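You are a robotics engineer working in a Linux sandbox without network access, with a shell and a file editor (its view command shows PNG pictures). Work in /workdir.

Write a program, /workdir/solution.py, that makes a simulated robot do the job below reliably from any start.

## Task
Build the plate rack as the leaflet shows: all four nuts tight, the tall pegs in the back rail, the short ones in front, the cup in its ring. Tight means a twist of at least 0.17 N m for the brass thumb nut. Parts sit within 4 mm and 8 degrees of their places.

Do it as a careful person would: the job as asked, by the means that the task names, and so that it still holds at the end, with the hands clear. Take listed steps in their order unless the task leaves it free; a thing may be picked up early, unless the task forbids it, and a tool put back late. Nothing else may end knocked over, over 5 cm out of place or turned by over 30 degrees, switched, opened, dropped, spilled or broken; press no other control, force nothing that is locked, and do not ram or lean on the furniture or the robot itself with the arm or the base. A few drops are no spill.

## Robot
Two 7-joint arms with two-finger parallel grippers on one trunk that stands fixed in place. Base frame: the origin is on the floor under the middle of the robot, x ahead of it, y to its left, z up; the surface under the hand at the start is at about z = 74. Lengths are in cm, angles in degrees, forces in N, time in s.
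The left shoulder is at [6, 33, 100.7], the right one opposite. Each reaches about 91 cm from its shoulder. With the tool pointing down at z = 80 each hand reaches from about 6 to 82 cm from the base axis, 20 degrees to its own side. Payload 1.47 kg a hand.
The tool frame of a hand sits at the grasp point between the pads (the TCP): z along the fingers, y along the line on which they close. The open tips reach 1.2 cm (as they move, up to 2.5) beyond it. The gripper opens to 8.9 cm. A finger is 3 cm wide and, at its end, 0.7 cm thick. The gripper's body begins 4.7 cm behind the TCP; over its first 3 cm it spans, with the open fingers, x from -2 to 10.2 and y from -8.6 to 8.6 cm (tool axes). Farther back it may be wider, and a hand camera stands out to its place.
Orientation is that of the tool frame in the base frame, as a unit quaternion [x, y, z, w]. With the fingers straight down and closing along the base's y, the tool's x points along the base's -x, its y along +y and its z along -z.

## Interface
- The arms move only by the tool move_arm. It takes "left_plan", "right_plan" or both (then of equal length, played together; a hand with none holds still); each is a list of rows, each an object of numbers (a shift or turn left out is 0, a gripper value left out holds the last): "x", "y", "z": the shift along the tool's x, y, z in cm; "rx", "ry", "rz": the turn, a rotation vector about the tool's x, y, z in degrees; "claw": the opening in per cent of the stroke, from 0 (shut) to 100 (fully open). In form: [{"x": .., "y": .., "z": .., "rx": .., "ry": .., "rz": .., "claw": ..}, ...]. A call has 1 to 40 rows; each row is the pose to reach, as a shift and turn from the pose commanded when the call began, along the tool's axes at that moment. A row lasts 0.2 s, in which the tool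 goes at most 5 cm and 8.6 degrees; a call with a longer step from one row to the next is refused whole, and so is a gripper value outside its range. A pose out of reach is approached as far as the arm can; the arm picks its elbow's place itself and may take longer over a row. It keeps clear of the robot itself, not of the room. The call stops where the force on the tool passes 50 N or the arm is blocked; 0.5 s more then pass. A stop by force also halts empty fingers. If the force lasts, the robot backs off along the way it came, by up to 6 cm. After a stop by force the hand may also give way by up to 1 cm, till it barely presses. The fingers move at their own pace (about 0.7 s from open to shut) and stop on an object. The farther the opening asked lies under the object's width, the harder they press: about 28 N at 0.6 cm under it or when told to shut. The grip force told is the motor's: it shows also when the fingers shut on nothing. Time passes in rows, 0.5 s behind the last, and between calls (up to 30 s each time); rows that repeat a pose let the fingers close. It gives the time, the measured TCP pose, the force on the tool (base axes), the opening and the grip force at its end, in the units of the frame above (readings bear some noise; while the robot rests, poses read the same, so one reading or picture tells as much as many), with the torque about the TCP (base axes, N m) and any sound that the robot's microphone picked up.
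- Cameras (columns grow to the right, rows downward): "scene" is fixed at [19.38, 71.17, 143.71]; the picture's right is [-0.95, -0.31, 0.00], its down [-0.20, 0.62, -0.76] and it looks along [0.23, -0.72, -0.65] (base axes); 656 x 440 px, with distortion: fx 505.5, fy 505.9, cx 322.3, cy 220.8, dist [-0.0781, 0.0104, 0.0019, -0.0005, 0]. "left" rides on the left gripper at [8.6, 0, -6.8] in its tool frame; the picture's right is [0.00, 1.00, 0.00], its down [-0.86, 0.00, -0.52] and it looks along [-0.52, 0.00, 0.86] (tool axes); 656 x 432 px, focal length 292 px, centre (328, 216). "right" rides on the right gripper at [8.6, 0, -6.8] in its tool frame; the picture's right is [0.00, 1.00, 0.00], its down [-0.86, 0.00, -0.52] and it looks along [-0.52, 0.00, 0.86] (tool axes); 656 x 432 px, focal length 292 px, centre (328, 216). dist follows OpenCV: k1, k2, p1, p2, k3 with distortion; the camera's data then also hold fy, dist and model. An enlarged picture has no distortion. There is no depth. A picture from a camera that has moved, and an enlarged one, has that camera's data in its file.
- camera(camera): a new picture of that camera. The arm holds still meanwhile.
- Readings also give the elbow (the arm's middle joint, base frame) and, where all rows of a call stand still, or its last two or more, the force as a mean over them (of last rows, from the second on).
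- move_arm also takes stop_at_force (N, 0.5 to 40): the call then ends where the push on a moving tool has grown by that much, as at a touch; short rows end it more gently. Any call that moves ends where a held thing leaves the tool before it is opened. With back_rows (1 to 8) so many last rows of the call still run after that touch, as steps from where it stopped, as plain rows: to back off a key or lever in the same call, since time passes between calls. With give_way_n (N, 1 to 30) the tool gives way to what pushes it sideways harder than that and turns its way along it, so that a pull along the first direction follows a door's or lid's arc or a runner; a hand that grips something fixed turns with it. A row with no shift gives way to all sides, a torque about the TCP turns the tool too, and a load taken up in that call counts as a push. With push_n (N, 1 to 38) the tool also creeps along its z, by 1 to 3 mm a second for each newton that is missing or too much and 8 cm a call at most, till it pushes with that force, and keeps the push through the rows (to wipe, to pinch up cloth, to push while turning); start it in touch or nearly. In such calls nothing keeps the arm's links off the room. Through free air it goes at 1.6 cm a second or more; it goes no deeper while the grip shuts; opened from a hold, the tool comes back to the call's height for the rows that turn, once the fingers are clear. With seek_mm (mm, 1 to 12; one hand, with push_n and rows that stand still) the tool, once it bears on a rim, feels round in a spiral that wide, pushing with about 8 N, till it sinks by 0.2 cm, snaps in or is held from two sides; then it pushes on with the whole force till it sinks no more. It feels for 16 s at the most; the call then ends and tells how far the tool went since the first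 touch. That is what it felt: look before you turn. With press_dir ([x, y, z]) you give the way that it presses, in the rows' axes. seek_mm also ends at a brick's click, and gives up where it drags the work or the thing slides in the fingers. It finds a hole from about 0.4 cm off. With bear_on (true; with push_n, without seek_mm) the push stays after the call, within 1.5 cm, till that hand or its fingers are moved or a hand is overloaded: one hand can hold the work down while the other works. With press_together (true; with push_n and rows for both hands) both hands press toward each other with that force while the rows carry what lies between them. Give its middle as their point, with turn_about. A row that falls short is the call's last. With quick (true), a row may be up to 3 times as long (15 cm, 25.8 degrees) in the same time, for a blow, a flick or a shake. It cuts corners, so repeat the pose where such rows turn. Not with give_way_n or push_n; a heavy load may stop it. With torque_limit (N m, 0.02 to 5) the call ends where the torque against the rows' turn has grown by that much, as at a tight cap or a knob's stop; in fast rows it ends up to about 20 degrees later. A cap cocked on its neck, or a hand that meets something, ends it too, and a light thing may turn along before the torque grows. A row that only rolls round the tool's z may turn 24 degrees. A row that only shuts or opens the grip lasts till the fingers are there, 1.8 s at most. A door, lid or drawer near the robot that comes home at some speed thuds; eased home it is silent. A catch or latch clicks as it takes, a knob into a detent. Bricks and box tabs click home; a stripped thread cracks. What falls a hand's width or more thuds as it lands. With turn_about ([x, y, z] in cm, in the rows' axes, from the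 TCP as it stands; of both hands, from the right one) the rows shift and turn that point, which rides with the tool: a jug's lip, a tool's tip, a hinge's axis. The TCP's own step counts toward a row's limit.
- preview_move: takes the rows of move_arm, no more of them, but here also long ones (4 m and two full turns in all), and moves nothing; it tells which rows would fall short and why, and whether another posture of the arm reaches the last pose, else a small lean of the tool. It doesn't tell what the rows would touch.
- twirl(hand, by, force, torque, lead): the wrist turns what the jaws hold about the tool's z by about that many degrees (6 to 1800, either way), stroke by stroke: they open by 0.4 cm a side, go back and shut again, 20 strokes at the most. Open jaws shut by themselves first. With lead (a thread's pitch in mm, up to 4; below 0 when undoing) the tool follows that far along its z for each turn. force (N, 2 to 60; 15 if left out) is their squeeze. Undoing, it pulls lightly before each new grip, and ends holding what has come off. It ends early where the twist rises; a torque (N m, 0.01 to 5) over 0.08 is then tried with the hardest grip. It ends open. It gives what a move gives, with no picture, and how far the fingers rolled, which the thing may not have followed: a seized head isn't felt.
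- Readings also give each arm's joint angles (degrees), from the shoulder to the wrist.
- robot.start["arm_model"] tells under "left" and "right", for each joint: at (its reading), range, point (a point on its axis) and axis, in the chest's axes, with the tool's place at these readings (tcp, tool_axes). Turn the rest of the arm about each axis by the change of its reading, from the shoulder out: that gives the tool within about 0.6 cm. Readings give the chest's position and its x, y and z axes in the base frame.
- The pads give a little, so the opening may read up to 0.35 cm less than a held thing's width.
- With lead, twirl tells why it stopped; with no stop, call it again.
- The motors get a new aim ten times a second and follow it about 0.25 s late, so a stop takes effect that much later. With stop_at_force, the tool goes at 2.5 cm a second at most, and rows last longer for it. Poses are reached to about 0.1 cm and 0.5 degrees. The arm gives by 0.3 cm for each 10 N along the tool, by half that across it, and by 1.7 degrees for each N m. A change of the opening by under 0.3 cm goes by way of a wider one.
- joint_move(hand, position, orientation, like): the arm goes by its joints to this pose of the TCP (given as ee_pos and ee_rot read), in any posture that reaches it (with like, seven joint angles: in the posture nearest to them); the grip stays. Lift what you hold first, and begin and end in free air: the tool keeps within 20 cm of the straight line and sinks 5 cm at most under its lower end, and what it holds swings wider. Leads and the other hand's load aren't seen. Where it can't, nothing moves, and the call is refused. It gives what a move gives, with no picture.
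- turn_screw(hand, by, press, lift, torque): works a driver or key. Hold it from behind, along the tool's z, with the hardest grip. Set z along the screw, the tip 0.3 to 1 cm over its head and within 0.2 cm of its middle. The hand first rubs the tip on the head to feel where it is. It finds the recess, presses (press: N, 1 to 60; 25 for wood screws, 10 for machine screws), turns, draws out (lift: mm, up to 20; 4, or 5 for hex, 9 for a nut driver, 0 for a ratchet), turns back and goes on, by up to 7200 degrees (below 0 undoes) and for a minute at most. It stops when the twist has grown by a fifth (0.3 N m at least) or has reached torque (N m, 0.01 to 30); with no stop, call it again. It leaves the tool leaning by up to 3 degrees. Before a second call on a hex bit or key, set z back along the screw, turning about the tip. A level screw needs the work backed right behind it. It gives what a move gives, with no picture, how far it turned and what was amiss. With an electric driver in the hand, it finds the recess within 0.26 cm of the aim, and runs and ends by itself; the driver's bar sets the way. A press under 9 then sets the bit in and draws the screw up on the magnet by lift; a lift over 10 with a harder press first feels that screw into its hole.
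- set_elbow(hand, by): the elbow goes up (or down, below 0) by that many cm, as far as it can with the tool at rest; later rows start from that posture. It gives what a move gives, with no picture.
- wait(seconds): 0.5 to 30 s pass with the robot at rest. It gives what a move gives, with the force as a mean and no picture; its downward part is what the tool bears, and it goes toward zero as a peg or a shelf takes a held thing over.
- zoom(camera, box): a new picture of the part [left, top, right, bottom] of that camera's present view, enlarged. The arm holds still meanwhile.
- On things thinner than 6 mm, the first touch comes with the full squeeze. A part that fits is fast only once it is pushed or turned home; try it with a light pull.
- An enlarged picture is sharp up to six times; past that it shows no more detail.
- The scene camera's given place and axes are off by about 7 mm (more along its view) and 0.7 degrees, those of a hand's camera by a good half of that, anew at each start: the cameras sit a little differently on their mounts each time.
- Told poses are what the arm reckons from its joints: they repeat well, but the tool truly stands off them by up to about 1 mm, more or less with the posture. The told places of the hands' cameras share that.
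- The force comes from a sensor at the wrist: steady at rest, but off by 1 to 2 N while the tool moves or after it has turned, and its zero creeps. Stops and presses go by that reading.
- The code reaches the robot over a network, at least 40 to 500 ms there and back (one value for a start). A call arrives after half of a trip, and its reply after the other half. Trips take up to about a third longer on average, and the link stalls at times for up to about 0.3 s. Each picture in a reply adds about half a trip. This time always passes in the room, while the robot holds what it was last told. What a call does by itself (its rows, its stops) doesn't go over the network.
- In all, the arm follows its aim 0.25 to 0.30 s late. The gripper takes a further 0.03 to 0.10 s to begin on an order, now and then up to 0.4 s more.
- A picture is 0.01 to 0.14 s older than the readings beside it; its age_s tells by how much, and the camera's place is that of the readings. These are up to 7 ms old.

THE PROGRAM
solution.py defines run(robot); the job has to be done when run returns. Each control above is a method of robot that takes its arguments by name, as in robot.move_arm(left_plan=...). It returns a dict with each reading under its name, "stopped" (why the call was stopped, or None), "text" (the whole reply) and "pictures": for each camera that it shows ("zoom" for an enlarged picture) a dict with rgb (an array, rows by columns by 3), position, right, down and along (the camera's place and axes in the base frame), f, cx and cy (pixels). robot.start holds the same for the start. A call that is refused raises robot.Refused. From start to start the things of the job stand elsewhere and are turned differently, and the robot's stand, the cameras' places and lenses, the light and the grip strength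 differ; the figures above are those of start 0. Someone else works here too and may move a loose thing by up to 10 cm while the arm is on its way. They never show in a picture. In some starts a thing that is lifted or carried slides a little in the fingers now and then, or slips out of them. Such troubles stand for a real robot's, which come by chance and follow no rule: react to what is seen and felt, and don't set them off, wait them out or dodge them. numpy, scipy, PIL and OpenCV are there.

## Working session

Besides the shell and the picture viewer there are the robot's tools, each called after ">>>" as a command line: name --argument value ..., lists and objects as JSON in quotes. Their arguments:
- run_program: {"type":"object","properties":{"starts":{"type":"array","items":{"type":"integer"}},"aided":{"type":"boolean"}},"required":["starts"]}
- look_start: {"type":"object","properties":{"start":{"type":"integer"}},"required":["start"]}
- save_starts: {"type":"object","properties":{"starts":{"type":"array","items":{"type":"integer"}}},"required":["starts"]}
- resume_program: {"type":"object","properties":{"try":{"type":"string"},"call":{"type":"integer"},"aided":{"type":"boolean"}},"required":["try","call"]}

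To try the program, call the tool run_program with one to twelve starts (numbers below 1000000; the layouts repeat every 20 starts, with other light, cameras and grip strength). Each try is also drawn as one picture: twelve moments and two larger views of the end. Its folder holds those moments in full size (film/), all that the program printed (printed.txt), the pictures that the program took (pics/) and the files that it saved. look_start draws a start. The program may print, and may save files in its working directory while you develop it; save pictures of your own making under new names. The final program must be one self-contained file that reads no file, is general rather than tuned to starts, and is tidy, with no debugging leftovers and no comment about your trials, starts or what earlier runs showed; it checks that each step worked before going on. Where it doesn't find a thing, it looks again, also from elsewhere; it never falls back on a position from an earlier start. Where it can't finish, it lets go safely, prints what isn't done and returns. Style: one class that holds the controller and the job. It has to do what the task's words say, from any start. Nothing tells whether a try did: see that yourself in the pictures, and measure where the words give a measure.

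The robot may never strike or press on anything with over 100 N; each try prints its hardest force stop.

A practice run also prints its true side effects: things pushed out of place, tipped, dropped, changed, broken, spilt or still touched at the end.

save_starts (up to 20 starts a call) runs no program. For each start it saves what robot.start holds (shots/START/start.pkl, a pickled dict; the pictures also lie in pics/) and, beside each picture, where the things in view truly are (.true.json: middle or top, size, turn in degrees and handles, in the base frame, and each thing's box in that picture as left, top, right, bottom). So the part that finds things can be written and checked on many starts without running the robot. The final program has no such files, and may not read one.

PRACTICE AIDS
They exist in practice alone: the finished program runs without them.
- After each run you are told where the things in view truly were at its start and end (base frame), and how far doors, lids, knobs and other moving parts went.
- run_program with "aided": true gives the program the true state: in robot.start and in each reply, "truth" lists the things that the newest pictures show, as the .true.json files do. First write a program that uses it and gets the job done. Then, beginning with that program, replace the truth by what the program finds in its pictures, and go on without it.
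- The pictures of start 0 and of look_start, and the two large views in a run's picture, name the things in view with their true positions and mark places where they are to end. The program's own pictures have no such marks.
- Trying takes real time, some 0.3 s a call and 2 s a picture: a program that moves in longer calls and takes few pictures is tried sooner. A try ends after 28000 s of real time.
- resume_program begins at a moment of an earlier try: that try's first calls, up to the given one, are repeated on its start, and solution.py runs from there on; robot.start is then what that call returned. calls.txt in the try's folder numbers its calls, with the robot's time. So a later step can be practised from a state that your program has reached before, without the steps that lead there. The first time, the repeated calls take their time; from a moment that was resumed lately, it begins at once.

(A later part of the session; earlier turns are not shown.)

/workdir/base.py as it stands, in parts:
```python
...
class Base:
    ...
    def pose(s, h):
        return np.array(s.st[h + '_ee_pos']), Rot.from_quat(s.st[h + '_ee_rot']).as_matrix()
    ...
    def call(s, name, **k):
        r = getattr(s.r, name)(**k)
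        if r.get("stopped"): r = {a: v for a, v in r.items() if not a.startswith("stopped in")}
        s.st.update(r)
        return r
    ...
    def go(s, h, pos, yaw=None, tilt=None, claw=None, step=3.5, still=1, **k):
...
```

>>> resume_program --try "004_start0" --call 123

```text
start 0: the program ran to its end; ended at 668 s after 116 calls; force stops 0; side effects: none; picture: runs/006_start0/film.png
truly, at the start (base frame, cm): blue drip board middle [52.7, 5.8, 76.8], turned -91.0 degrees; notched bearer middle [48.7, 28.8, 75.0], turned -96.0 degrees; peg rail middle [30.4, 6.2, 75.0], turned -87.0 degrees; notched bearer middle [55.9, 35.2, 75.0], turned -91.0 degrees; peg rail middle [36.8, 6.2, 75.0], turned -83.0 degrees; short peg middle [59.7, -24.4, 77.9], turned -83.0 degrees; short peg middle [56.1, -24.8, 77.9], turned -83.0 degrees; short peg middle [52.6, -25.3, 77.9], turned -83.0 degrees; short peg middle [49.0, -25.7, 77.9], turned -83.0 degrees; short peg middle [45.4, -26.1, 77.9], turned -83.0 degrees; tall peg middle [60.4, -29.9, 80.1], turned -83.0 degrees; tall peg middle [56.8, -30.4, 80.1], turned -83.0 degrees; tall peg middle [53.2, -30.8, 80.1], turned -83.0 degrees; tall peg middle [49.7, -31.2, 80.1], turned -83.0 degrees; tall peg middle [46.1, -31.7, 80.1], turned -83.0 degrees; cutlery cup middle [34.3, 32.9, 78.5], turned -77.0 degrees
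truly, at the end (base frame, cm): blue drip board middle [52.6, 5.7, 76.8], turned -91.0 degrees; notched bearer middle [52.9, 20.8, 76.2], turned -91.0 degrees; peg rail middle [48.5, 9.8, 77.4], turned -91.0 degrees; notched bearer middle [52.4, -1.5, 76.2], turned -91.0 degrees; peg rail middle [56.8, 9.6, 77.4], turned -91.0 degrees; short peg middle [59.7, -24.3, 77.9], turned -83.0 degrees; short peg middle [56.1, -24.7, 77.9], turned -83.0 degrees; short peg middle [52.5, -25.2, 77.9], turned -83.0 degrees; short peg middle [49.0, -25.6, 77.9], turned -83.0 degrees; short peg middle [45.4, -26.0, 77.9], turned -83.0 degrees; tall peg middle [56.8, -30.3, 80.1], turned -83.0 degrees; tall peg middle [56.9, 9.6, 82.5], turned -52.0 degrees; tall peg middle [51.3, 6.6, 79.0], turned 87.0 degrees; tall peg middle [50.3, -2.8, 77.8], turned -2.0 degrees; cutlery cup middle [52.6, -7.9, 80.2], turned -164.0 degrees; brass thumb nut middle [56.6, -1.6, 79.1], turned 4.0 degrees
40 20 {} -> time=630.3 ee_pos=[56.77, 9.61, 94.01] ee_rot=[0.927, 0.339, 0.151, -0.057] ft_force=[0.0, -0.4, 0.2] moment=[0.06, 0.0, 0.01] opening=2.48 finger_force=0.1
go right [ 40. -30. 100.] 0 0 {} -> time=635.1 ee_pos=[39.81, -29.88, 100.08] ee_rot=[1.0, -0.001, 0.001, 0.001] ft_force=[0.1, -0.1, 0.4] moment=[0.02, 0.02, 0.0] opening=2.48 finger_force=0.1
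go left [34.26 32.95 92.  ] 0 0 {} -> time=637.4 ee_pos=[34.22, 32.99, 92.03] ee_rot=[1.0, 0.002, -0.001, -0.001] ft_force=[-1.2, -1.6, -0.5] moment=[0.23, -0.18, 0.01] opening=8.01 finger_force=0.1
go left [34.26 32.95 82.  ] 0 0 {'stop_at_force': 8} -> time=643.5 ee_pos=[34.33, 32.93, 81.98] ee_rot=[1.0, -0.003, 0.003, 0.003] ft_force=[0.1, 0.1, -0.2] moment=[-0.02, 0.01, 0.0] opening=8.01 finger_force=0.0
rows left {'claw': 0.0} {} -> time=645.5 ee_pos=[34.33, 32.92, 81.99] ee_rot=[1.0, -0.003, 0.003, 0.003] ft_force=[0.0, -0.1, 0.0] mean force=[0.0, 0.03, -0.09] moment=[-0.02, 0.0, 0.0] opening=5.42 finger_force=28.0
go left [ 34.26  32.95 100.  ] -0.3 0.3 {} -> time=649.0 ee_pos=[34.27, 32.87, 99.98] ee_rot=[1.0, -0.003, 0.001, -0.002] ft_force=[-0.3, 0.2, -1.1] moment=[-0.04, -0.06, -0.01] opening=5.42 finger_force=28.2
go left [ 52.49  -7.68 100.  ] -90 0 {} -> time=653.3 ee_pos=[52.69, -7.67, 100.0] ee_rot=[-0.707, 0.708, 0.0, 0.0] ft_force=[1.5, 1.3, 0.6] moment=[-0.2, 0.21, -0.01] opening=5.39 finger_force=27.0
go left [52.49 -7.68 85.  ] -90 0 {} -> time=656.0 ee_pos=[52.53, -7.73, 85.3] ee_rot=[-0.707, 0.708, -0.001, 0.0] ft_force=[2.0, 0.7, 4.2] moment=[-0.18, 0.22, 0.01] opening=5.39 finger_force=27.0
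rows left {'z': 2.2} {'stop_at_force': 6} -> stopped=stopped in row 7 (left hand): FORCE time=658.9 ee_pos=[52.76, -7.89, 85.06] ee_rot=[-0.707, 0.707, -0.006, 0.001] ft_force=[0.3, 0.1, 0.7] moment=[0.0, -0.04, -0.01] opening=5.39 finger_force=27.7
rows left {'claw': 78.65168539325842} {} -> time=660.7 ee_pos=[52.76, -7.9, 85.05] ee_rot=[-0.707, 0.707, -0.006, 0.001] ft_force=[-0.2, -0.1, -0.3] mean force=[-0.2, -0.27, -0.02] moment=[0.03, -0.03, 0.0] opening=7.03 finger_force=0.0
go left [ 52.49  -7.68 100.  ] -90.0 0.4 {} -> time=663.3 ee_pos=[52.5, -7.67, 100.06] ee_rot=[-0.706, 0.708, -0.005, -0.002] ft_force=[-0.5, 0.0, -0.2] moment=[0.02, -0.08, -0.02] opening=7.03 finger_force=0.1
go left [ 44.73   9.88 102.  ] -170 0.6 {} -> time=667.4 ee_pos=[44.69, 9.92, 102.0] ee_rot=[-0.089, 0.996, 0.001, -0.005] ft_force=[1.4, 1.7, 2.4] moment=[-0.25, 0.22, 0.0] opening=7.03 finger_force=0.0
```

```bash
cd /workdir; cat > lg.py <<'EOF'
import sys,re
for l in open(sys.argv[1]):
    l=l.rstrip()
    if l.startswith('go') and '{} ->' in l and 'stopped' not in l and 'sound' not in l and len(sys.argv)<3: continue
    l=re.sub(r"'press_dir': \[.*?\]","",l)
    if 'mean force' in l: l=re.sub(r'ft_force=\[.*?\] ','',l)
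    l=re.sub(r'(\d\.\d{3})\d+',r'\1',l)
    for a,b in (('ee_pos','p'),('ee_rot','q'),('finger_force','ff'),('opening','o'),('moment','m'),('mean force','F'),('ft_force','f'),(', ',','),('stop_at_force','saf'),("'",'')): l=l.replace(a,b)
    print(l[:400])
EOF
python3 lg.py runs/006_start0/printed.txt | head -58; python3 show.py 006 4 0.72 0-23
```

```text
stopped=the twist at the wrist rose to the torque asked for time=396.8 p=[56.79,-1.55,81.43] q=[0.721,-0.693,-0.003,-0.002] F=[-0.35,-0.51,0.68] m=[0.06,-0.06,0.01] o=3.92 ff=0.0 fingers rolled=554.0 strokes=6
stopped=the twist at the wrist rose to the torque asked for time=411.8 p=[56.78,-1.47,81.39] q=[0.864,-0.504,0.001,0.001] F=[-0.7,-0.74,-0.37] m=[0.11,-0.11,0.0] o=3.85 ff=0.0 fingers rolled=0.0 strokes=2
go right [ 38.14 -23.36  76.8 ] 90 0 {saf: 8} -> time=427.7 p=[38.17,-23.36,76.77] q=[0.71,0.705,0.001,0.001] f=[0.2,-0.2,0.1] m=[0.04,0.01,-0.01] o=3.57 ff=0.0
rows right {claw: 0.0} {} -> time=429.7 p=[38.16,-23.37,76.78] q=[0.71,0.705,0.001,0.001] F=[0.07,-0.06,0.13] m=[0.03,0.0,-0.01] o=2.55 ff=28.2
rows right {z: 1.5} {saf: 6} -> stopped=stopped in row 9 (right hand): FORCE time=441.5 p=[48.52,-1.37,82.21] q=[0.707,0.708,-0.001,-0.001] f=[-0.4,-0.2,0.4] m=[-0.01,0.01,0.0] o=2.55 ff=28.0
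rows right {} {push_n: 8,seek_mm: 3} -> stopped=stopped in row 3 (right hand): it sank and bears again,or is held from two sides; the commanded pose is now the measured one time=450.9 p=[48.31,-1.46,81.68] q=[0.706,0.708,0.003,-0.002] F=[-0.91,-0.03,7.05] m=[0.07,-0.02,0.0] o=2.55 ff=27.8 the right tool went since the first touch=[-0.2,-0.08,-0.53]
rows right {rz: 154,z: 0.042} {push_n: 6,torque_limit: 0.12} -> time=454.0 p=[48.33,-1.42,81.6] q=[0.849,-0.528,0.0,-0.002] f=[-1.2,-1.0,4.5] m=[0.0,0.04,0.02] o=2.55 ff=27.8
rows right {z: -0.15} {} -> time=455.6 p=[48.33,-1.42,81.6] q=[0.849,-0.528,0.0,-0.002] F=[-0.43,-0.32,2.87] m=[-0.02,0.03,0.02] o=2.55 ff=28.0
rows right {z: 0.1} {} -> time=457.3 p=[48.33,-1.42,81.6] q=[0.849,-0.528,0.0,-0.002] F=[-1.25,-0.8,4.83] m=[-0.05,0.04,0.02] o=2.55 ff=27.3
rows right {claw: 38.202} {} -> time=459.5 p=[48.33,-1.42,81.61] q=[0.849,-0.528,0.0,-0.002] F=[0.14,0.03,0.32] m=[0.0,-0.02,0.01] o=3.43 ff=0.1
go right [ 46.1  -31.66  85.4 ] 7 0 {saf: 8} -> time=471.5 p=[46.04,-31.66,85.38] q=[0.998,0.061,0.001,0.002] f=[-0.2,-0.2,-0.1] m=[0.03,-0.03,0.01] o=2.45 ff=0.1
rows right {claw: 0.0} {} -> time=473.5 p=[46.03,-31.66,85.39] q=[0.998,0.061,0.001,0.002] F=[-0.08,0.02,-0.06] m=[0.0,-0.02,0.0] o=1.19 ff=28.3
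go right [56.84  2.91 87.3 ] 90 0 {saf: 6} -> stopped=stopped in row 10 (right hand): FORCE time=489.0 p=[56.89,2.96,89.34] q=[0.706,0.708,0.001,-0.002] f=[0.0,0.3,0.4] m=[-0.01,-0.05,0.0] o=1.19 ff=27.9
rows right {} {push_n: 12,} -> time=492.1 p=[56.9,3.08,89.33] q=[0.705,0.709,0.004,-0.003] F=[-1.58,-0.93,10.66] m=[-0.04,0.1,0.0] o=1.19 ff=27.8
rows right {} {push_n: 22,} -> time=495.0 p=[56.91,3.41,88.94] q=[0.705,0.709,0.008,-0.004] F=[-2.18,-0.21,19.3] m=[-0.02,0.18,0.0] o=1.19 ff=28.4
rows right {x: 0.001,y: -0.000,z: -0.249} {} -> time=497.2 p=[56.91,3.38,88.94] q=[0.705,0.709,0.008,-0.004] F=[-1.43,1.16,17.06] m=[0.05,0.14,0.0] o=1.19 ff=28.3
rows right {x: 0.001,y: -0.000,z: -0.249} {} -> time=498.8 p=[56.87,3.29,88.95] q=[0.705,0.709,0.007,-0.005] F=[-0.83,1.64,12.83] m=[0.1,0.07,0.0] o=1.19 ff=28.1
rows right {x: 0.001,y: -0.000,z: -0.249} {} -> time=500.4 p=[56.89,3.24,88.95] q=[0.705,0.709,0.006,-0.004] F=[-0.66,1.25,9.34] m=[0.08,0.07,-0.01] o=1.19 ff=27.2
rows right {x: 0.001,y: -0.000,z: -0.249} {} -> time=502.0 p=[56.88,3.12,88.96] q=[0.705,0.709,0.005,-0.004] F=[-0.27,1.07,6.19] m=[0.05,0.03,-0.01] o=1.19 ff=28.0
rows right {x: 0.001,y: -0.000,z: -0.249} {} -> time=503.6 p=[56.9,3.0,88.94] q=[0.705,0.709,0.004,-0.004] F=[-0.04,1.36,2.61] m=[0.09,-0.06,-0.01] o=1.19 ff=28.0
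rows right {} {push_n: 22,} -> time=506.8 p=[56.94,3.32,88.79] q=[0.705,0.709,0.008,-0.004] F=[-1.82,-0.42,18.73] m=[0.01,0.14,-0.01] o=1.19 ff=28.3
rows right {claw: 26.966} {} -> time=509.0 p=[56.98,3.36,88.77] q=[0.705,0.709,0.007,-0.004] F=[-0.39,-0.07,0.13] m=[0.01,-0.06,-0.01] o=2.48 ff=0.0
go right [ 49.67 -31.23  85.4 ] 7 0 {saf: 8} -> time=521.7 p=[49.67,-31.24,85.47] q=[0.998,0.064,-0.001,-0.003] f=[0.0,0.3,0.1] m=[-0.03,0.01,0.01] o=2.48 ff=0.1
rows right {claw: 0.0} {} -> time=523.6 p=[49.68,-31.27,85.38] q=[0.998,0.064,-0.001,-0.002] F=[0.15,0.12,0.41] m=[-0.03,0.02,0.0] o=1.19 ff=27.9
go right [57.24  6.31 87.3 ] 90 0 {saf: 6} -> stopped=stopped in row 11 (right hand): FORCE time=539.8 p=[57.26,6.35,89.38] q=[0.708,0.707,-0.001,-0.003] f=[0.2,0.1,-0.1] m=[-0.02,0.0,-0.01] o=1.15 ff=27.9
rows right {} {push_n: 12,seek_mm: 4,} -> time=557.5 p=[57.37,6.36,89.27] q=[0.713,0.701,0.001,-0.003] F=[-0.46,0.04,7.75] m=[-0.08,0.24,0.0] o=1.19 ff=28.1 the right tool went since the first touch=[0.08,0.01,-0.12]
rows right {} {push_n: 12,} -> time=560.4 p=[57.39,6.41,89.27] q=[0.707,0.708,0.002,-0.001] F=[-2.21,-0.56,11.18] m=[-0.06,0.21,0.0] o=1.19 ff=28.4
rows right {} {push_n: 22,} -> time=563.5 p=[57.51,6.59,89.06] q=[0.706,0.708,0.006,-0.001] F=[-3.82,-0.52,19.75] m=[-0.11,0.36,0.0] o=1.19 ff=27.4
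rows right {x: 0.000,y: -0.001,z: -0.249} {} -> time=565.7 p=[57.52,6.58,89.06] q=[0.706,0.708,0.007,-0.002] F=[-2.49,0.78,17.92] m=[0.02,0.26,0.0] o=1.19 ff=27.7
rows right {x: 0.000,y: -0.001,z: -0.249} {} -> time=567.3 p=[57.5,6.56,89.06] q=[0.706,0.708,0.007,-0.001] F=[-1.63,1.2,15.18] m=[0.1,0.19,0.01] o=1.19 ff=27.7
rows right {x: 0.000,y: -0.001,z: -0.249} {} -> time=568.9 p=[57.53,6.53,89.07] q=[0.707,0.708,0.006,-0.002] F=[-1.31,1.47,11.83] m=[0.1,0.18,0.01] o=1.19 ff=28.4
rows right {x: 0.000,y: -0.001,z: -0.249} {} -> time=570.5 p=[57.49,6.48,89.07] q=[0.707,0.708,0.005,-0.001] F=[-0.15,1.33,8.26] m=[0.11,0.02,0.0] o=1.19 ff=27.6
rows right {x: 0.000,y: -0.001,z: -0.249} {} -> time=572.1 p=[57.46,6.43,89.07] q=[0.707,0.708,0.005,0.0] F=[0.24,1.45,5.6] m=[0.12,-0.01,0.0] o=1.19 ff=27.8
rows right {} {push_n: 22,} -> time=575.1 p=[57.61,6.55,88.96] q=[0.706,0.708,0.007,-0.003] F=[-2.64,-0.64,19.22] m=[-0.07,0.32,0.0] o=1.15 ff=28.5
rows right {claw: 26.966} {} -> time=577.3 p=[57.66,6.57,88.96] q=[0.706,0.708,0.007,-0.003] F=[0.08,0.13,0.27] m=[-0.01,0.02,-0.01] o=2.34 ff=0.1
go right [ 53.24 -30.8   85.4 ] 7 20 {saf: 8} -> time=590.1 p=[53.25,-30.75,85.39] q=[0.983,0.058,0.172,-0.013] f=[-0.2,0.2,-0.1] m=[-0.04,-0.03,-0.02] o=2.34 ff=0.0
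rows right {claw: 0.0} {} -> time=591.9 p=[53.25,-30.76,85.4] q=[0.983,0.058,0.172,-0.013] F=[-0.1,0.21,0.01] m=[-0.05,-0.04,-0.03] o=1.19 ff=28.3
go right [56.93  9.71 87.3 ] 40 20 {saf: 6} -> stopped=stopped in row 11 (right hand): FORCE time=607.5 p=[56.96,9.7,89.34] q=[0.925,0.339,0.164,-0.058] f=[-0.5,-0.6,0.1] m=[0.01,0.0,0.01] o=1.19 ff=27.7
rows right {} {push_n: 12,} -> time=610.5 p=[57.14,9.85,89.3] q=[0.924,0.339,0.168,-0.061] F=[-1.06,-1.55,10.06] m=[-0.15,0.09,0.01] o=1.19 ff=27.2
rows right {} {push_n: 22,} -> time=613.4 p=[57.34,9.94,87.69] q=[0.923,0.337,0.174,-0.064] F=[-1.88,-2.21,15.42] m=[-0.1,0.1,0.0] o=1.19 ff=27.5
rows right {x: 0.085,y: 0.000,z: -0.234} {} -> time=615.7 p=[57.33,9.94,87.69] q=[0.923,0.337,0.174,-0.064] F=[-0.89,-1.41,18.52] m=[-0.01,-0.03,-0.01] o=1.19 ff=28.0
rows right {x: 0.085,y: 0.000,z: -0.234} {} -> time=617.3 p=[57.32,9.93,87.69] q=[0.923,0.337,0.175,-0.064] F=[0.26,-0.64,15.76] m=[0.09,-0.1,0.01] o=1.19 ff=27.8
rows right {x: 0.085,y: 0.000,z: -0.234} {} -> time=618.9 p=[57.32,9.93,87.69] q=[0.923,0.338,0.174,-0.064] F=[0.55,-0.28,12.57] m=[0.13,-0.12,0.01] o=1.19 ff=27.2
rows right {x: 0.085,y: 0.000,z: -0.234} {} -> time=620.6 p=[57.28,9.91,87.7] q=[0.923,0.338,0.173,-0.063] F=[0.89,0.09,10.21] m=[0.13,-0.13,0.01] o=1.19 ff=27.8
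rows right {x: 0.085,y: 0.000,z: -0.234} {} -> time=622.2 p=[57.18,9.84,87.71] q=[0.923,0.338,0.172,-0.063] F=[1.3,0.46,7.92] m=[0.13,-0.15,0.01] o=1.19 ff=27.7
rows right {} {push_n: 22,} -> time=625.2 p=[57.38,9.97,87.67] q=[0.923,0.337,0.174,-0.064] F=[-2.02,-2.08,19.61] m=[-0.11,0.12,0.0] o=1.19 ff=27.3
rows right {claw: 26.966} {} -> time=628.0 p=[57.33,9.93,87.7] q=[0.923,0.337,0.175,-0.064] F=[-0.12,-0.25,0.06] m=[0.03,0.0,0.0] o=2.45 ff=0.1
go left [34.26 32.95 82.  ] 0 0 {saf: 8} -> time=643.5 p=[34.33,32.93,81.98] q=[1.0,-0.003,0.003,0.003] f=[0.1,0.1,-0.2] m=[-0.02,0.01,0.0] o=8.01 ff=0.0
rows left {claw: 0.0} {} -> time=645.5 p=[34.33,32.92,81.99] q=[1.0,-0.003,0.003,0.003] F=[0.0,0.03,-0.09] m=[-0.02,0.0,0.0] o=5.42 ff=28.0
rows left {z: 2.2} {saf: 6} -> stopped=stopped in row 7 (left hand): FORCE time=658.9 p=[52.76,-7.89,85.06] q=[-0.707,0.707,-0.006,0.001] f=[0.3,0.1,0.7] m=[0.0,-0.04,-0.01] o=5.39 ff=27.7
rows left {claw: 78.651} {} -> time=660.7 p=[52.76,-7.9,85.05] q=[-0.707,0.707,-0.006,0.001] F=[-0.2,-0.27,-0.02] m=[0.03,-0.03,0.0] o=7.03 ff=0.0
```

View /workdir/pics/m.png

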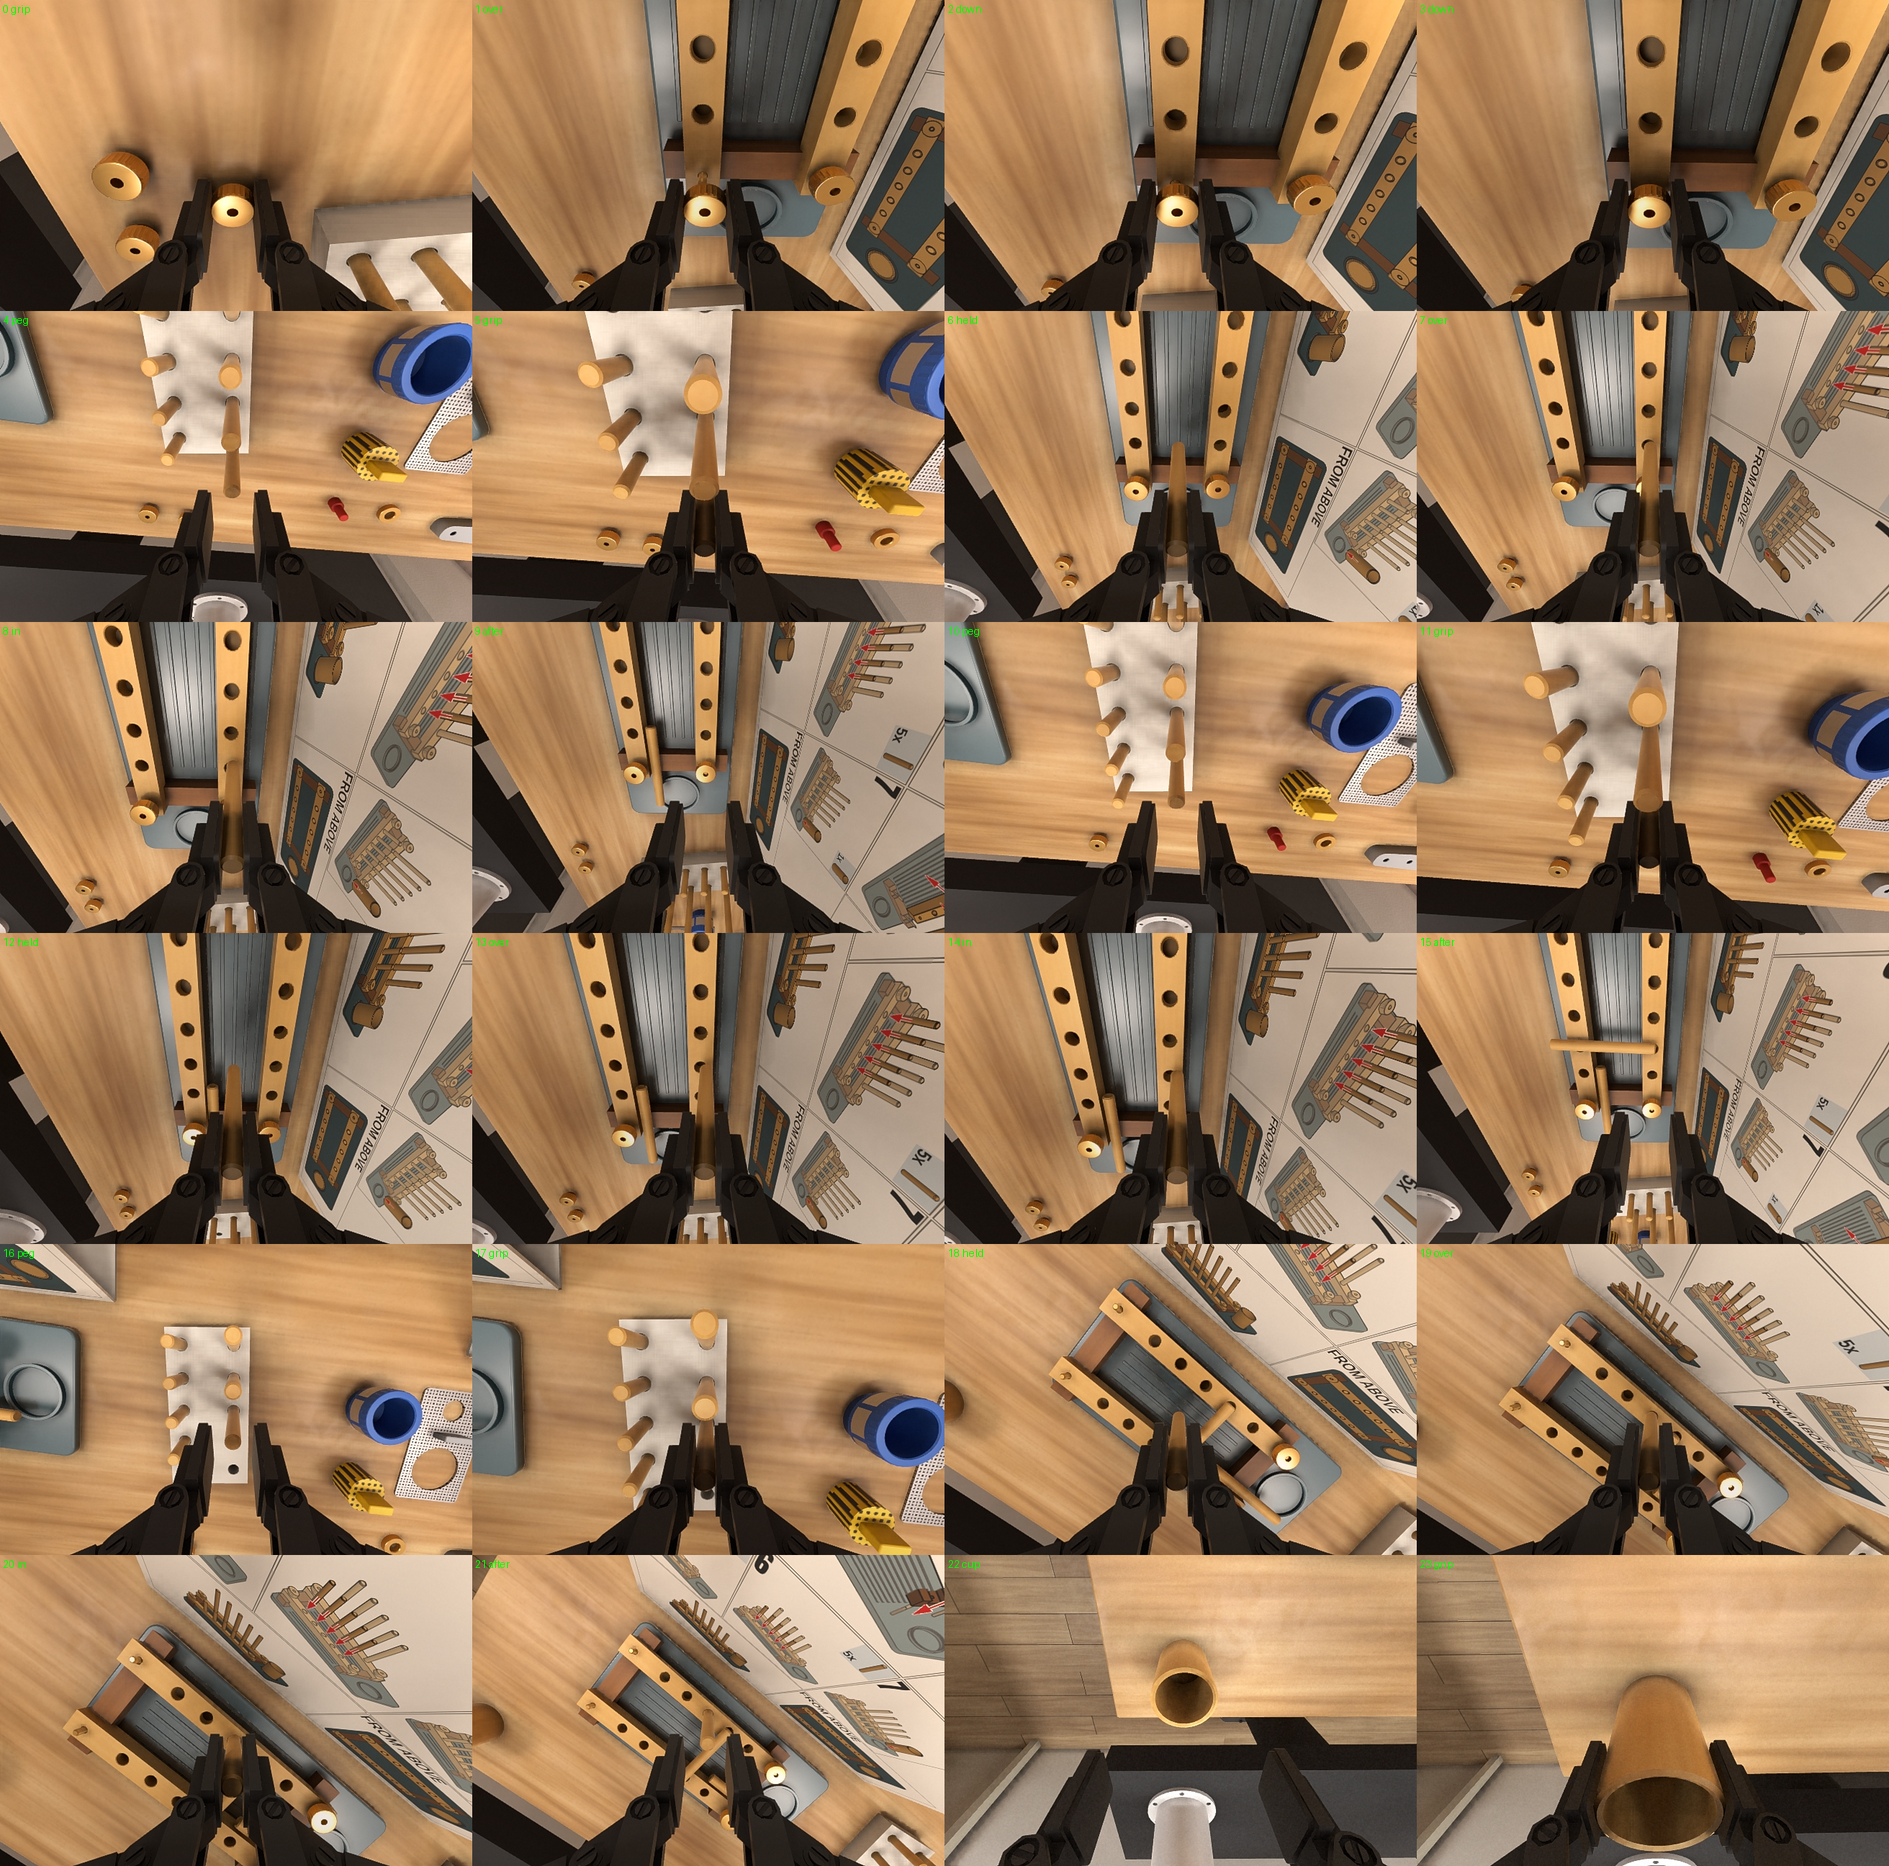

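```bash
cd /workdir && cat base.py > solution.py; cat >> solution.py <<'EOF'
def run(robot):
    b = Base(robot); L='left'; R='right'
    b.go(R,[50,-25,98],30,0,still=3)
    P,Q=b.pose(R)
    def mv(d,n=1,still=1,**k):
        nonlocal P,Q
        d=np.array(d,float)
        r=b.call('move_arm',right_plan=[dict(zip(('x','y','z','rx','ry','rz'),map(float,d*min(1,(i+1)/n)))) for i in range(n+still)],**k)
        P=P+Q@d[:3];Q=Q@Rot.from_rotvec(d[3:],degrees=True).as_matrix()
        p,q=b.pose(R); print(d,n,(Q.T@(p-P)).round(2),Rot.from_matrix(Q.T@q).as_rotvec(degrees=True).round(2),r['right_joint angles'])
    for i in range(7): mv([0,0,0,0,0,.15])
    for i in range(7): mv([0,0,.3,0,0,.15])
    for i in range(7): mv([0,0,-.3,.15,0,0])
    for i in range(3): mv([0,0,0,0,0,20],4)
    mv([0,0,1,0,0,0]);mv([0,0,-1,0,0,0])
    for i in range(2): mv([3,0,0,0,0,-20],4)
    for i in range(2): mv([10,0,0,0,0,0],3);mv([0]*6);mv([-10,0,0,0,0,0],3);mv([0]*6)
    for i in range(3): mv([0,0,0,2,0,0]);mv([0,0,0,-2,0,0])
    for i in range(2): mv([0,0,0,0,0,1]);mv([0,0,0,0,0,-1])
    mv([0,0,3,0,0,0],20,stop_at_force=8);mv([0,0,-3,0,0,0],6,stop_at_force=8)
EOF
```

```text
(no output)
```

>>> run_program --starts '[0]' --aided true

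```text
start 0: the program ran to its end; ended at 83 s after 49 calls; force stops 1, the hardest at 50 N; side effects: none; picture: runs/007_start0/film.png
truly, at the start (base frame, cm): blue drip board middle [52.7, 5.8, 76.8], turned -91.0 degrees; notched bearer middle [48.7, 28.8, 75.0], turned -96.0 degrees; peg rail middle [30.4, 6.2, 75.0], turned -87.0 degrees; notched bearer middle [55.9, 35.2, 75.0], turned -91.0 degrees; peg rail middle [36.8, 6.2, 75.0], turned -83.0 degrees; short peg middle [59.7, -24.4, 77.9], turned -83.0 degrees; short peg middle [56.1, -24.8, 77.9], turned -83.0 degrees; short peg middle [52.6, -25.3, 77.9], turned -83.0 degrees; short peg middle [49.0, -25.7, 77.9], turned -83.0 degrees; short peg middle [45.4, -26.1, 77.9], turned -83.0 degrees; tall peg middle [60.4, -29.9, 80.1], turned -83.0 degrees; tall peg middle [56.8, -30.4, 80.1], turned -83.0 degrees; tall peg middle [53.2, -30.8, 80.1], turned -83.0 degrees; tall peg middle [49.7, -31.2, 80.1], turned -83.0 degrees; tall peg middle [46.1, -31.7, 80.1], turned -83.0 degrees; cutlery cup middle [34.3, 32.9, 78.5], turned -77.0 degrees
truly, at the end (base frame, cm): blue drip board middle [52.7, 5.8, 76.8], turned -91.0 degrees; notched bearer middle [48.7, 28.8, 75.0], turned -96.0 degrees; peg rail middle [30.4, 6.2, 75.0], turned -87.0 degrees; notched bearer middle [55.9, 35.2, 75.0], turned -91.0 degrees; peg rail middle [36.8, 6.2, 75.0], turned -83.0 degrees; short peg middle [59.7, -24.4, 77.9], turned -83.0 degrees; short peg middle [56.1, -24.8, 77.9], turned -83.0 degrees; short peg middle [52.6, -25.3, 77.9], turned -83.0 degrees; short peg middle [49.0, -25.7, 77.9], turned -83.0 degrees; short peg middle [45.4, -26.1, 77.9], turned -83.0 degrees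; tall peg middle [60.4, -29.9, 80.1], turned -83.0 degrees; tall peg middle [56.8, -30.4, 80.1], turned -83.0 degrees; tall peg middle [53.2, -30.8, 80.1], turned -83.0 degrees; tall peg middle [49.7, -31.2, 80.1], turned -83.0 degrees; tall peg middle [46.1, -31.7, 80.1], turned -83.0 degrees; cutlery cup middle [34.3, 32.9, 78.5], turned -77.0 degrees
1 [-0.01  0.02 -0.02] [0.14 0.05 0.07] [58.5, -6.7, -46.9, 119.8, -4.1, 65.1, 45.7]
[  3.   0.   0.   0.   0. -20.] 4 [ 0.01  0.01 -0.02] [-0.    0.16  0.09] [57.2, -0.2, -49.9, 114.9, 1.1, 65.5, 19.1]
[  3.   0.   0.   0.   0. -20.] 4 [ 0.03  0.01 -0.04] [-0.03  0.21 -0.12] [57.7, 8.7, -54.5, 108.5, 8.8, 67.0, -8.1]
[10.  0.  0.  0.  0.  0.] 3 [-1.25 -0.08 -0.13] [-0.17  0.55 -0.11] [42.7, 29.7, -47.8, 84.9, 23.2, 75.4, -15.3]
[0. 0. 0. 0. 0. 0.] 1 [-1.36 -0.09 -0.03] [-0.25 -0.03 -0.11] [42.4, 30.0, -47.7, 84.4, 23.1, 76.2, -15.3]
[-10.   0.   0.   0.   0.   0.] 3 [-1.38 -0.04 -0.05] [-0.25 -0.03 -0.11] [58.0, 4.5, -53.2, 111.4, 4.8, 66.4, -5.0]
[0. 0. 0. 0. 0. 0.] 1 [-1.35 -0.03 -0.06] [-0.25 -0.03 -0.11] [58.0, 4.7, -53.1, 111.3, 4.9, 66.5, -5.1]
[10.  0.  0.  0.  0.  0.] 3 [-1.33 -0.06 -0.04] [-0.25 -0.03 -0.11] [43.2, 30.4, -48.9, 84.4, 23.8, 76.3, -15.7]
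[0. 0. 0. 0. 0. 0.] 1 [-1.33 -0.07 -0.09] [-0.25 -0.03 -0.11] [43.1, 30.4, -48.8, 84.3, 23.8, 76.4, -15.7]
[-10.   0.   0.   0.   0.   0.] 3 [-1.33 -0.02 -0.1 ] [-0.25 -0.03 -0.11] [59.6, 4.8, -54.9, 111.4, 5.1, 66.5, -5.3]
[0. 0. 0. 0. 0. 0.] 1 [-1.31 -0.03 -0.1 ] [-0.25 -0.03 -0.11] [59.6, 4.8, -54.9, 111.3, 5.1, 66.6, -5.3]
[0. 0. 0. 2. 0. 0.] 1 [-1.33 -0.02 -0.14] [-0.2   0.22 -0.13] [58.7, 4.7, -54.9, 111.4, 7.3, 66.6, -7.0]
[ 0.  0.  0. -2.  0.  0.] 1 [-1.29 -0.   -0.12] [-0.23 -0.26  0.01] [59.2, 5.2, -54.7, 110.9, 5.6, 67.0, -5.6]
[0. 0. 0. 2. 0. 0.] 1 [-1.32 -0.01 -0.11] [-0.41 -0.02 -0.12] [58.5, 5.0, -54.7, 111.1, 7.3, 66.9, -7.0]
[ 0.  0.  0. -2.  0.  0.] 1 [-1.3  -0.05 -0.11] [ 0.01 -0.36 -0.11] [59.0, 5.2, -54.5, 110.9, 5.7, 67.0, -5.7]
[0. 0. 0. 2. 0. 0.] 1 [-1.3  -0.02 -0.11] [-0.41 -0.02 -0.12] [58.4, 5.0, -54.6, 111.1, 7.3, 66.9, -7.0]
[ 0.  0.  0. -2.  0.  0.] 1 [-1.31 -0.05 -0.11] [ 0.   -0.36 -0.1 ] [58.9, 5.2, -54.4, 110.9, 5.7, 67.0, -5.7]
[0. 0. 0. 0. 0. 1.] 1 [-1.31 -0.03 -0.11] [ 0.01 -0.35 -0.42] [58.9, 5.1, -54.4, 111.0, 5.7, 67.0, -5.0]
[ 0.  0.  0.  0.  0. -1.] 1 [-1.31 -0.05 -0.11] [ 0.01 -0.35  0.12] [58.8, 5.2, -54.4, 110.9, 5.7, 67.0, -5.5]
[0. 0. 0. 0. 0. 1.] 1 [-1.31 -0.03 -0.11] [-0.   -0.24 -0.42] [58.9, 5.1, -54.4, 111.0, 5.7, 67.0, -5.0]
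[ 0.  0.  0.  0.  0. -1.] 1 [-1.31 -0.05 -0.11] [ 0.01 -0.35  0.12] [58.8, 5.1, -54.3, 111.0, 5.7, 67.0, -5.5]
[0. 0. 3. 0. 0. 0.] 20 [-1.31  0.03 -0.11] [ 0.01 -0.35  0.12] [57.7, 7.3, -53.5, 114.3, 7.8, 62.4, -7.1]
[ 0.  0. -3.  0.  0.  0.] 6 [-1.34 -0.02 -0.13] [ 0.01 -0.35  0.12] [57.9, 4.9, -53.3, 111.0, 5.5, 67.0, -5.4]
```

```bash
cd /workdir; tr -s ' ' < runs/007_start0/printed.txt | cut -c1-130 | head -30
```

```text
go right [ 50. -25. 98.] 30 0 {} -> time=6.3 ee_pos=[49.98, -24.98, 97.98] ee_rot=[0.966, 0.259, -0.001, -0.001] ft_force=[-0.4, 0
[0. 0. 0. 0. 0. 0.15] 1 [0. 0. 0.] [ 0. -0. -0.15] [64.0, -7.5, -51.5, 119.9, -6.4, 65.1, -14.5]
[0. 0. 0. 0. 0. 0.15] 1 [0. 0. 0.] [ 0. -0. -0.3] [64.0, -7.5, -51.5, 119.9, -6.4, 65.1, -14.5]
[0. 0. 0. 0. 0. 0.15] 1 [0. 0. 0.] [0. 0. 0.02] [63.9, -7.5, -51.4, 119.9, -6.4, 65.1, -14.1]
[0. 0. 0. 0. 0. 0.15] 1 [0. 0. 0.] [ 0. 0. -0.13] [63.9, -7.5, -51.4, 119.9, -6.4, 65.1, -14.1]
[0. 0. 0. 0. 0. 0.15] 1 [0. 0. 0.] [ 0. 0. -0.28] [63.9, -7.5, -51.4, 119.9, -6.4, 65.1, -14.1]
[0. 0. 0. 0. 0. 0.15] 1 [0. 0. 0.] [0. 0. 0.16] [63.8, -7.5, -51.3, 119.9, -6.4, 65.1, -13.6]
[0. 0. 0. 0. 0. 0.15] 1 [0. 0. 0.] [0. 0. 0.01] [63.8, -7.5, -51.4, 119.9, -6.4, 65.1, -13.6]
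[0. 0. 0.3 0. 0. 0.15] 1 [-0. 0.11 0.01] [ 0. 0. -0.14] [63.7, -7.3, -51.5, 120.2, -6.2, 64.5, -13.8]
[0. 0. 0.3 0. 0. 0.15] 1 [-0.02 0.1 0.01] [0. 0. 0.18] [63.6, -7.1, -51.5, 120.6, -6.1, 64.1, -13.5]
[0. 0. 0.3 0. 0. 0.15] 1 [-0.02 0.08 0.01] [0. 0. 0.03] [63.6, -6.8, -51.5, 120.9, -5.9, 63.5, -13.6]
[0. 0. 0.3 0. 0. 0.15] 1 [-0.02 0.11 0.02] [ 0. 0. -0.12] [63.6, -6.5, -51.6, 121.3, -5.7, 63.0, -13.8]
[0. 0. 0.3 0. 0. 0.15] 1 [0.01 0.1 0.03] [ 0. 0. -0.27] [63.5, -6.3, -51.7, 121.6, -5.5, 62.5, -13.9]
[0. 0. 0.3 0. 0. 0.15] 1 [0.01 0.08 0.01] [0. 0. 0.05] [63.4, -6.0, -51.7, 121.9, -5.3, 62.0, -13.6]
[0. 0. 0.3 0. 0. 0.15] 1 [0.02 0.06 0.01] [ 0. 0. -0.1] [63.4, -5.8, -51.7, 122.3, -5.1, 61.5, -13.7]
[ 0. 0. -0.3 0.15 0. 0. ] 1 [0.01 0.05 0.02] [-0.15 0. -0.1 ] [63.3, -6.1, -51.5, 122.0, -5.3, 62.0, -13.6]
[ 0. 0. -0.3 0.15 0. 0. ] 1 [-0.01 0.05 -0. ] [-0.33 0.11 -0.1 ] [63.2, -6.3, -51.4, 121.6, -5.5, 62.5, -13.4]
[ 0. 0. -0.3 0.15 0. 0. ] 1 [ 0.03 0.05 -0.02] [-0. 0.11 -0.1 ] [63.2, -6.5, -51.4, 121.2, -5.1, 63.1, -13.7]
[ 0. 0. -0.3 0.15 0. 0. ] 1 [-0.01 0.04 -0.02] [-0.15 0.11 -0.1 ] [63.1, -6.8, -51.2, 120.9, -5.3, 63.6, -13.6]
[ 0. 0. -0.3 0.15 0. 0. ] 1 [ 0.01 0.01 -0.02] [-0.3 0.11 -0.1 ] [67.0, -7.7, -54.7, 120.5, -6.3, 64.2, -12.7]
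[ 0. 0. -0.3 0.15 0. 0. ] 1 [-0.04 0.05 -0.02] [-0.01 0.22 -0.1 ] [66.9, -7.8, -54.8, 120.1, -5.9, 64.8, -13.1]
[ 0. 0. -0.3 0.15 0. 0. ] 1 [-0.03 -0.01 0. ] [-0.16 0.22 -0.1 ] [66.8, -8.0, -54.6, 119.7, -6.0, 65.3, -13.0]
[ 0. 0. 0. 0. 0. 20.] 4 [-0.01 0.01 0.04] [-0.14 0.09 0.01] [64.0, -7.3, -52.0, 119.6, -5.1, 65.3, 6.5]
[ 0. 0. 0. 0. 0. 20.] 4 [ 0.01 -0.03 0.02] [ 0.09 -0.08 0.2 ] [61.3, -6.7, -49.6, 119.5, -4.4, 65.4, 26.1]
[ 0. 0. 0. 0. 0. 20.] 4 [-0.01 0. 0.04] [0.14 0.05 0.07] [58.8, -6.7, -47.2, 119.8, -4.1, 65.1, 45.7]
[0. 0. 1. 0. 0. 0.] 1 [ 0.02 0.07 -0.05] [0.14 0.05 0.07] [58.6, -6.2, -47.3, 121.0, -3.8, 63.5, 45.4]
[ 0. 0. -1. 0. 0. 0.] 1 [-0.01 0.02 -0.02] [0.14 0.05 0.07] [58.5, -6.7, -46.9, 119.8, -4.1, 65.1, 45.7]
[ 3. 0. 0. 0. 0. -20.] 4 [ 0.01 0.01 -0.02] [-0. 0.16 0.09] [57.2, -0.2, -49.9, 114.9, 1.1, 65.5, 19.1]
[ 3. 0. 0. 0. 0. -20.] 4 [ 0.03 0.01 -0.04] [-0.03 0.21 -0.12] [57.7, 8.7, -54.5, 108.5, 8.8, 67.0, -8.1]
[10. 0. 0. 0. 0. 0.] 3 [-1.25 -0.08 -0.13] [-0.17 0.55 -0.11] [42.7, 29.7, -47.8, 84.9, 23.2, 75.4, -15.3]
```

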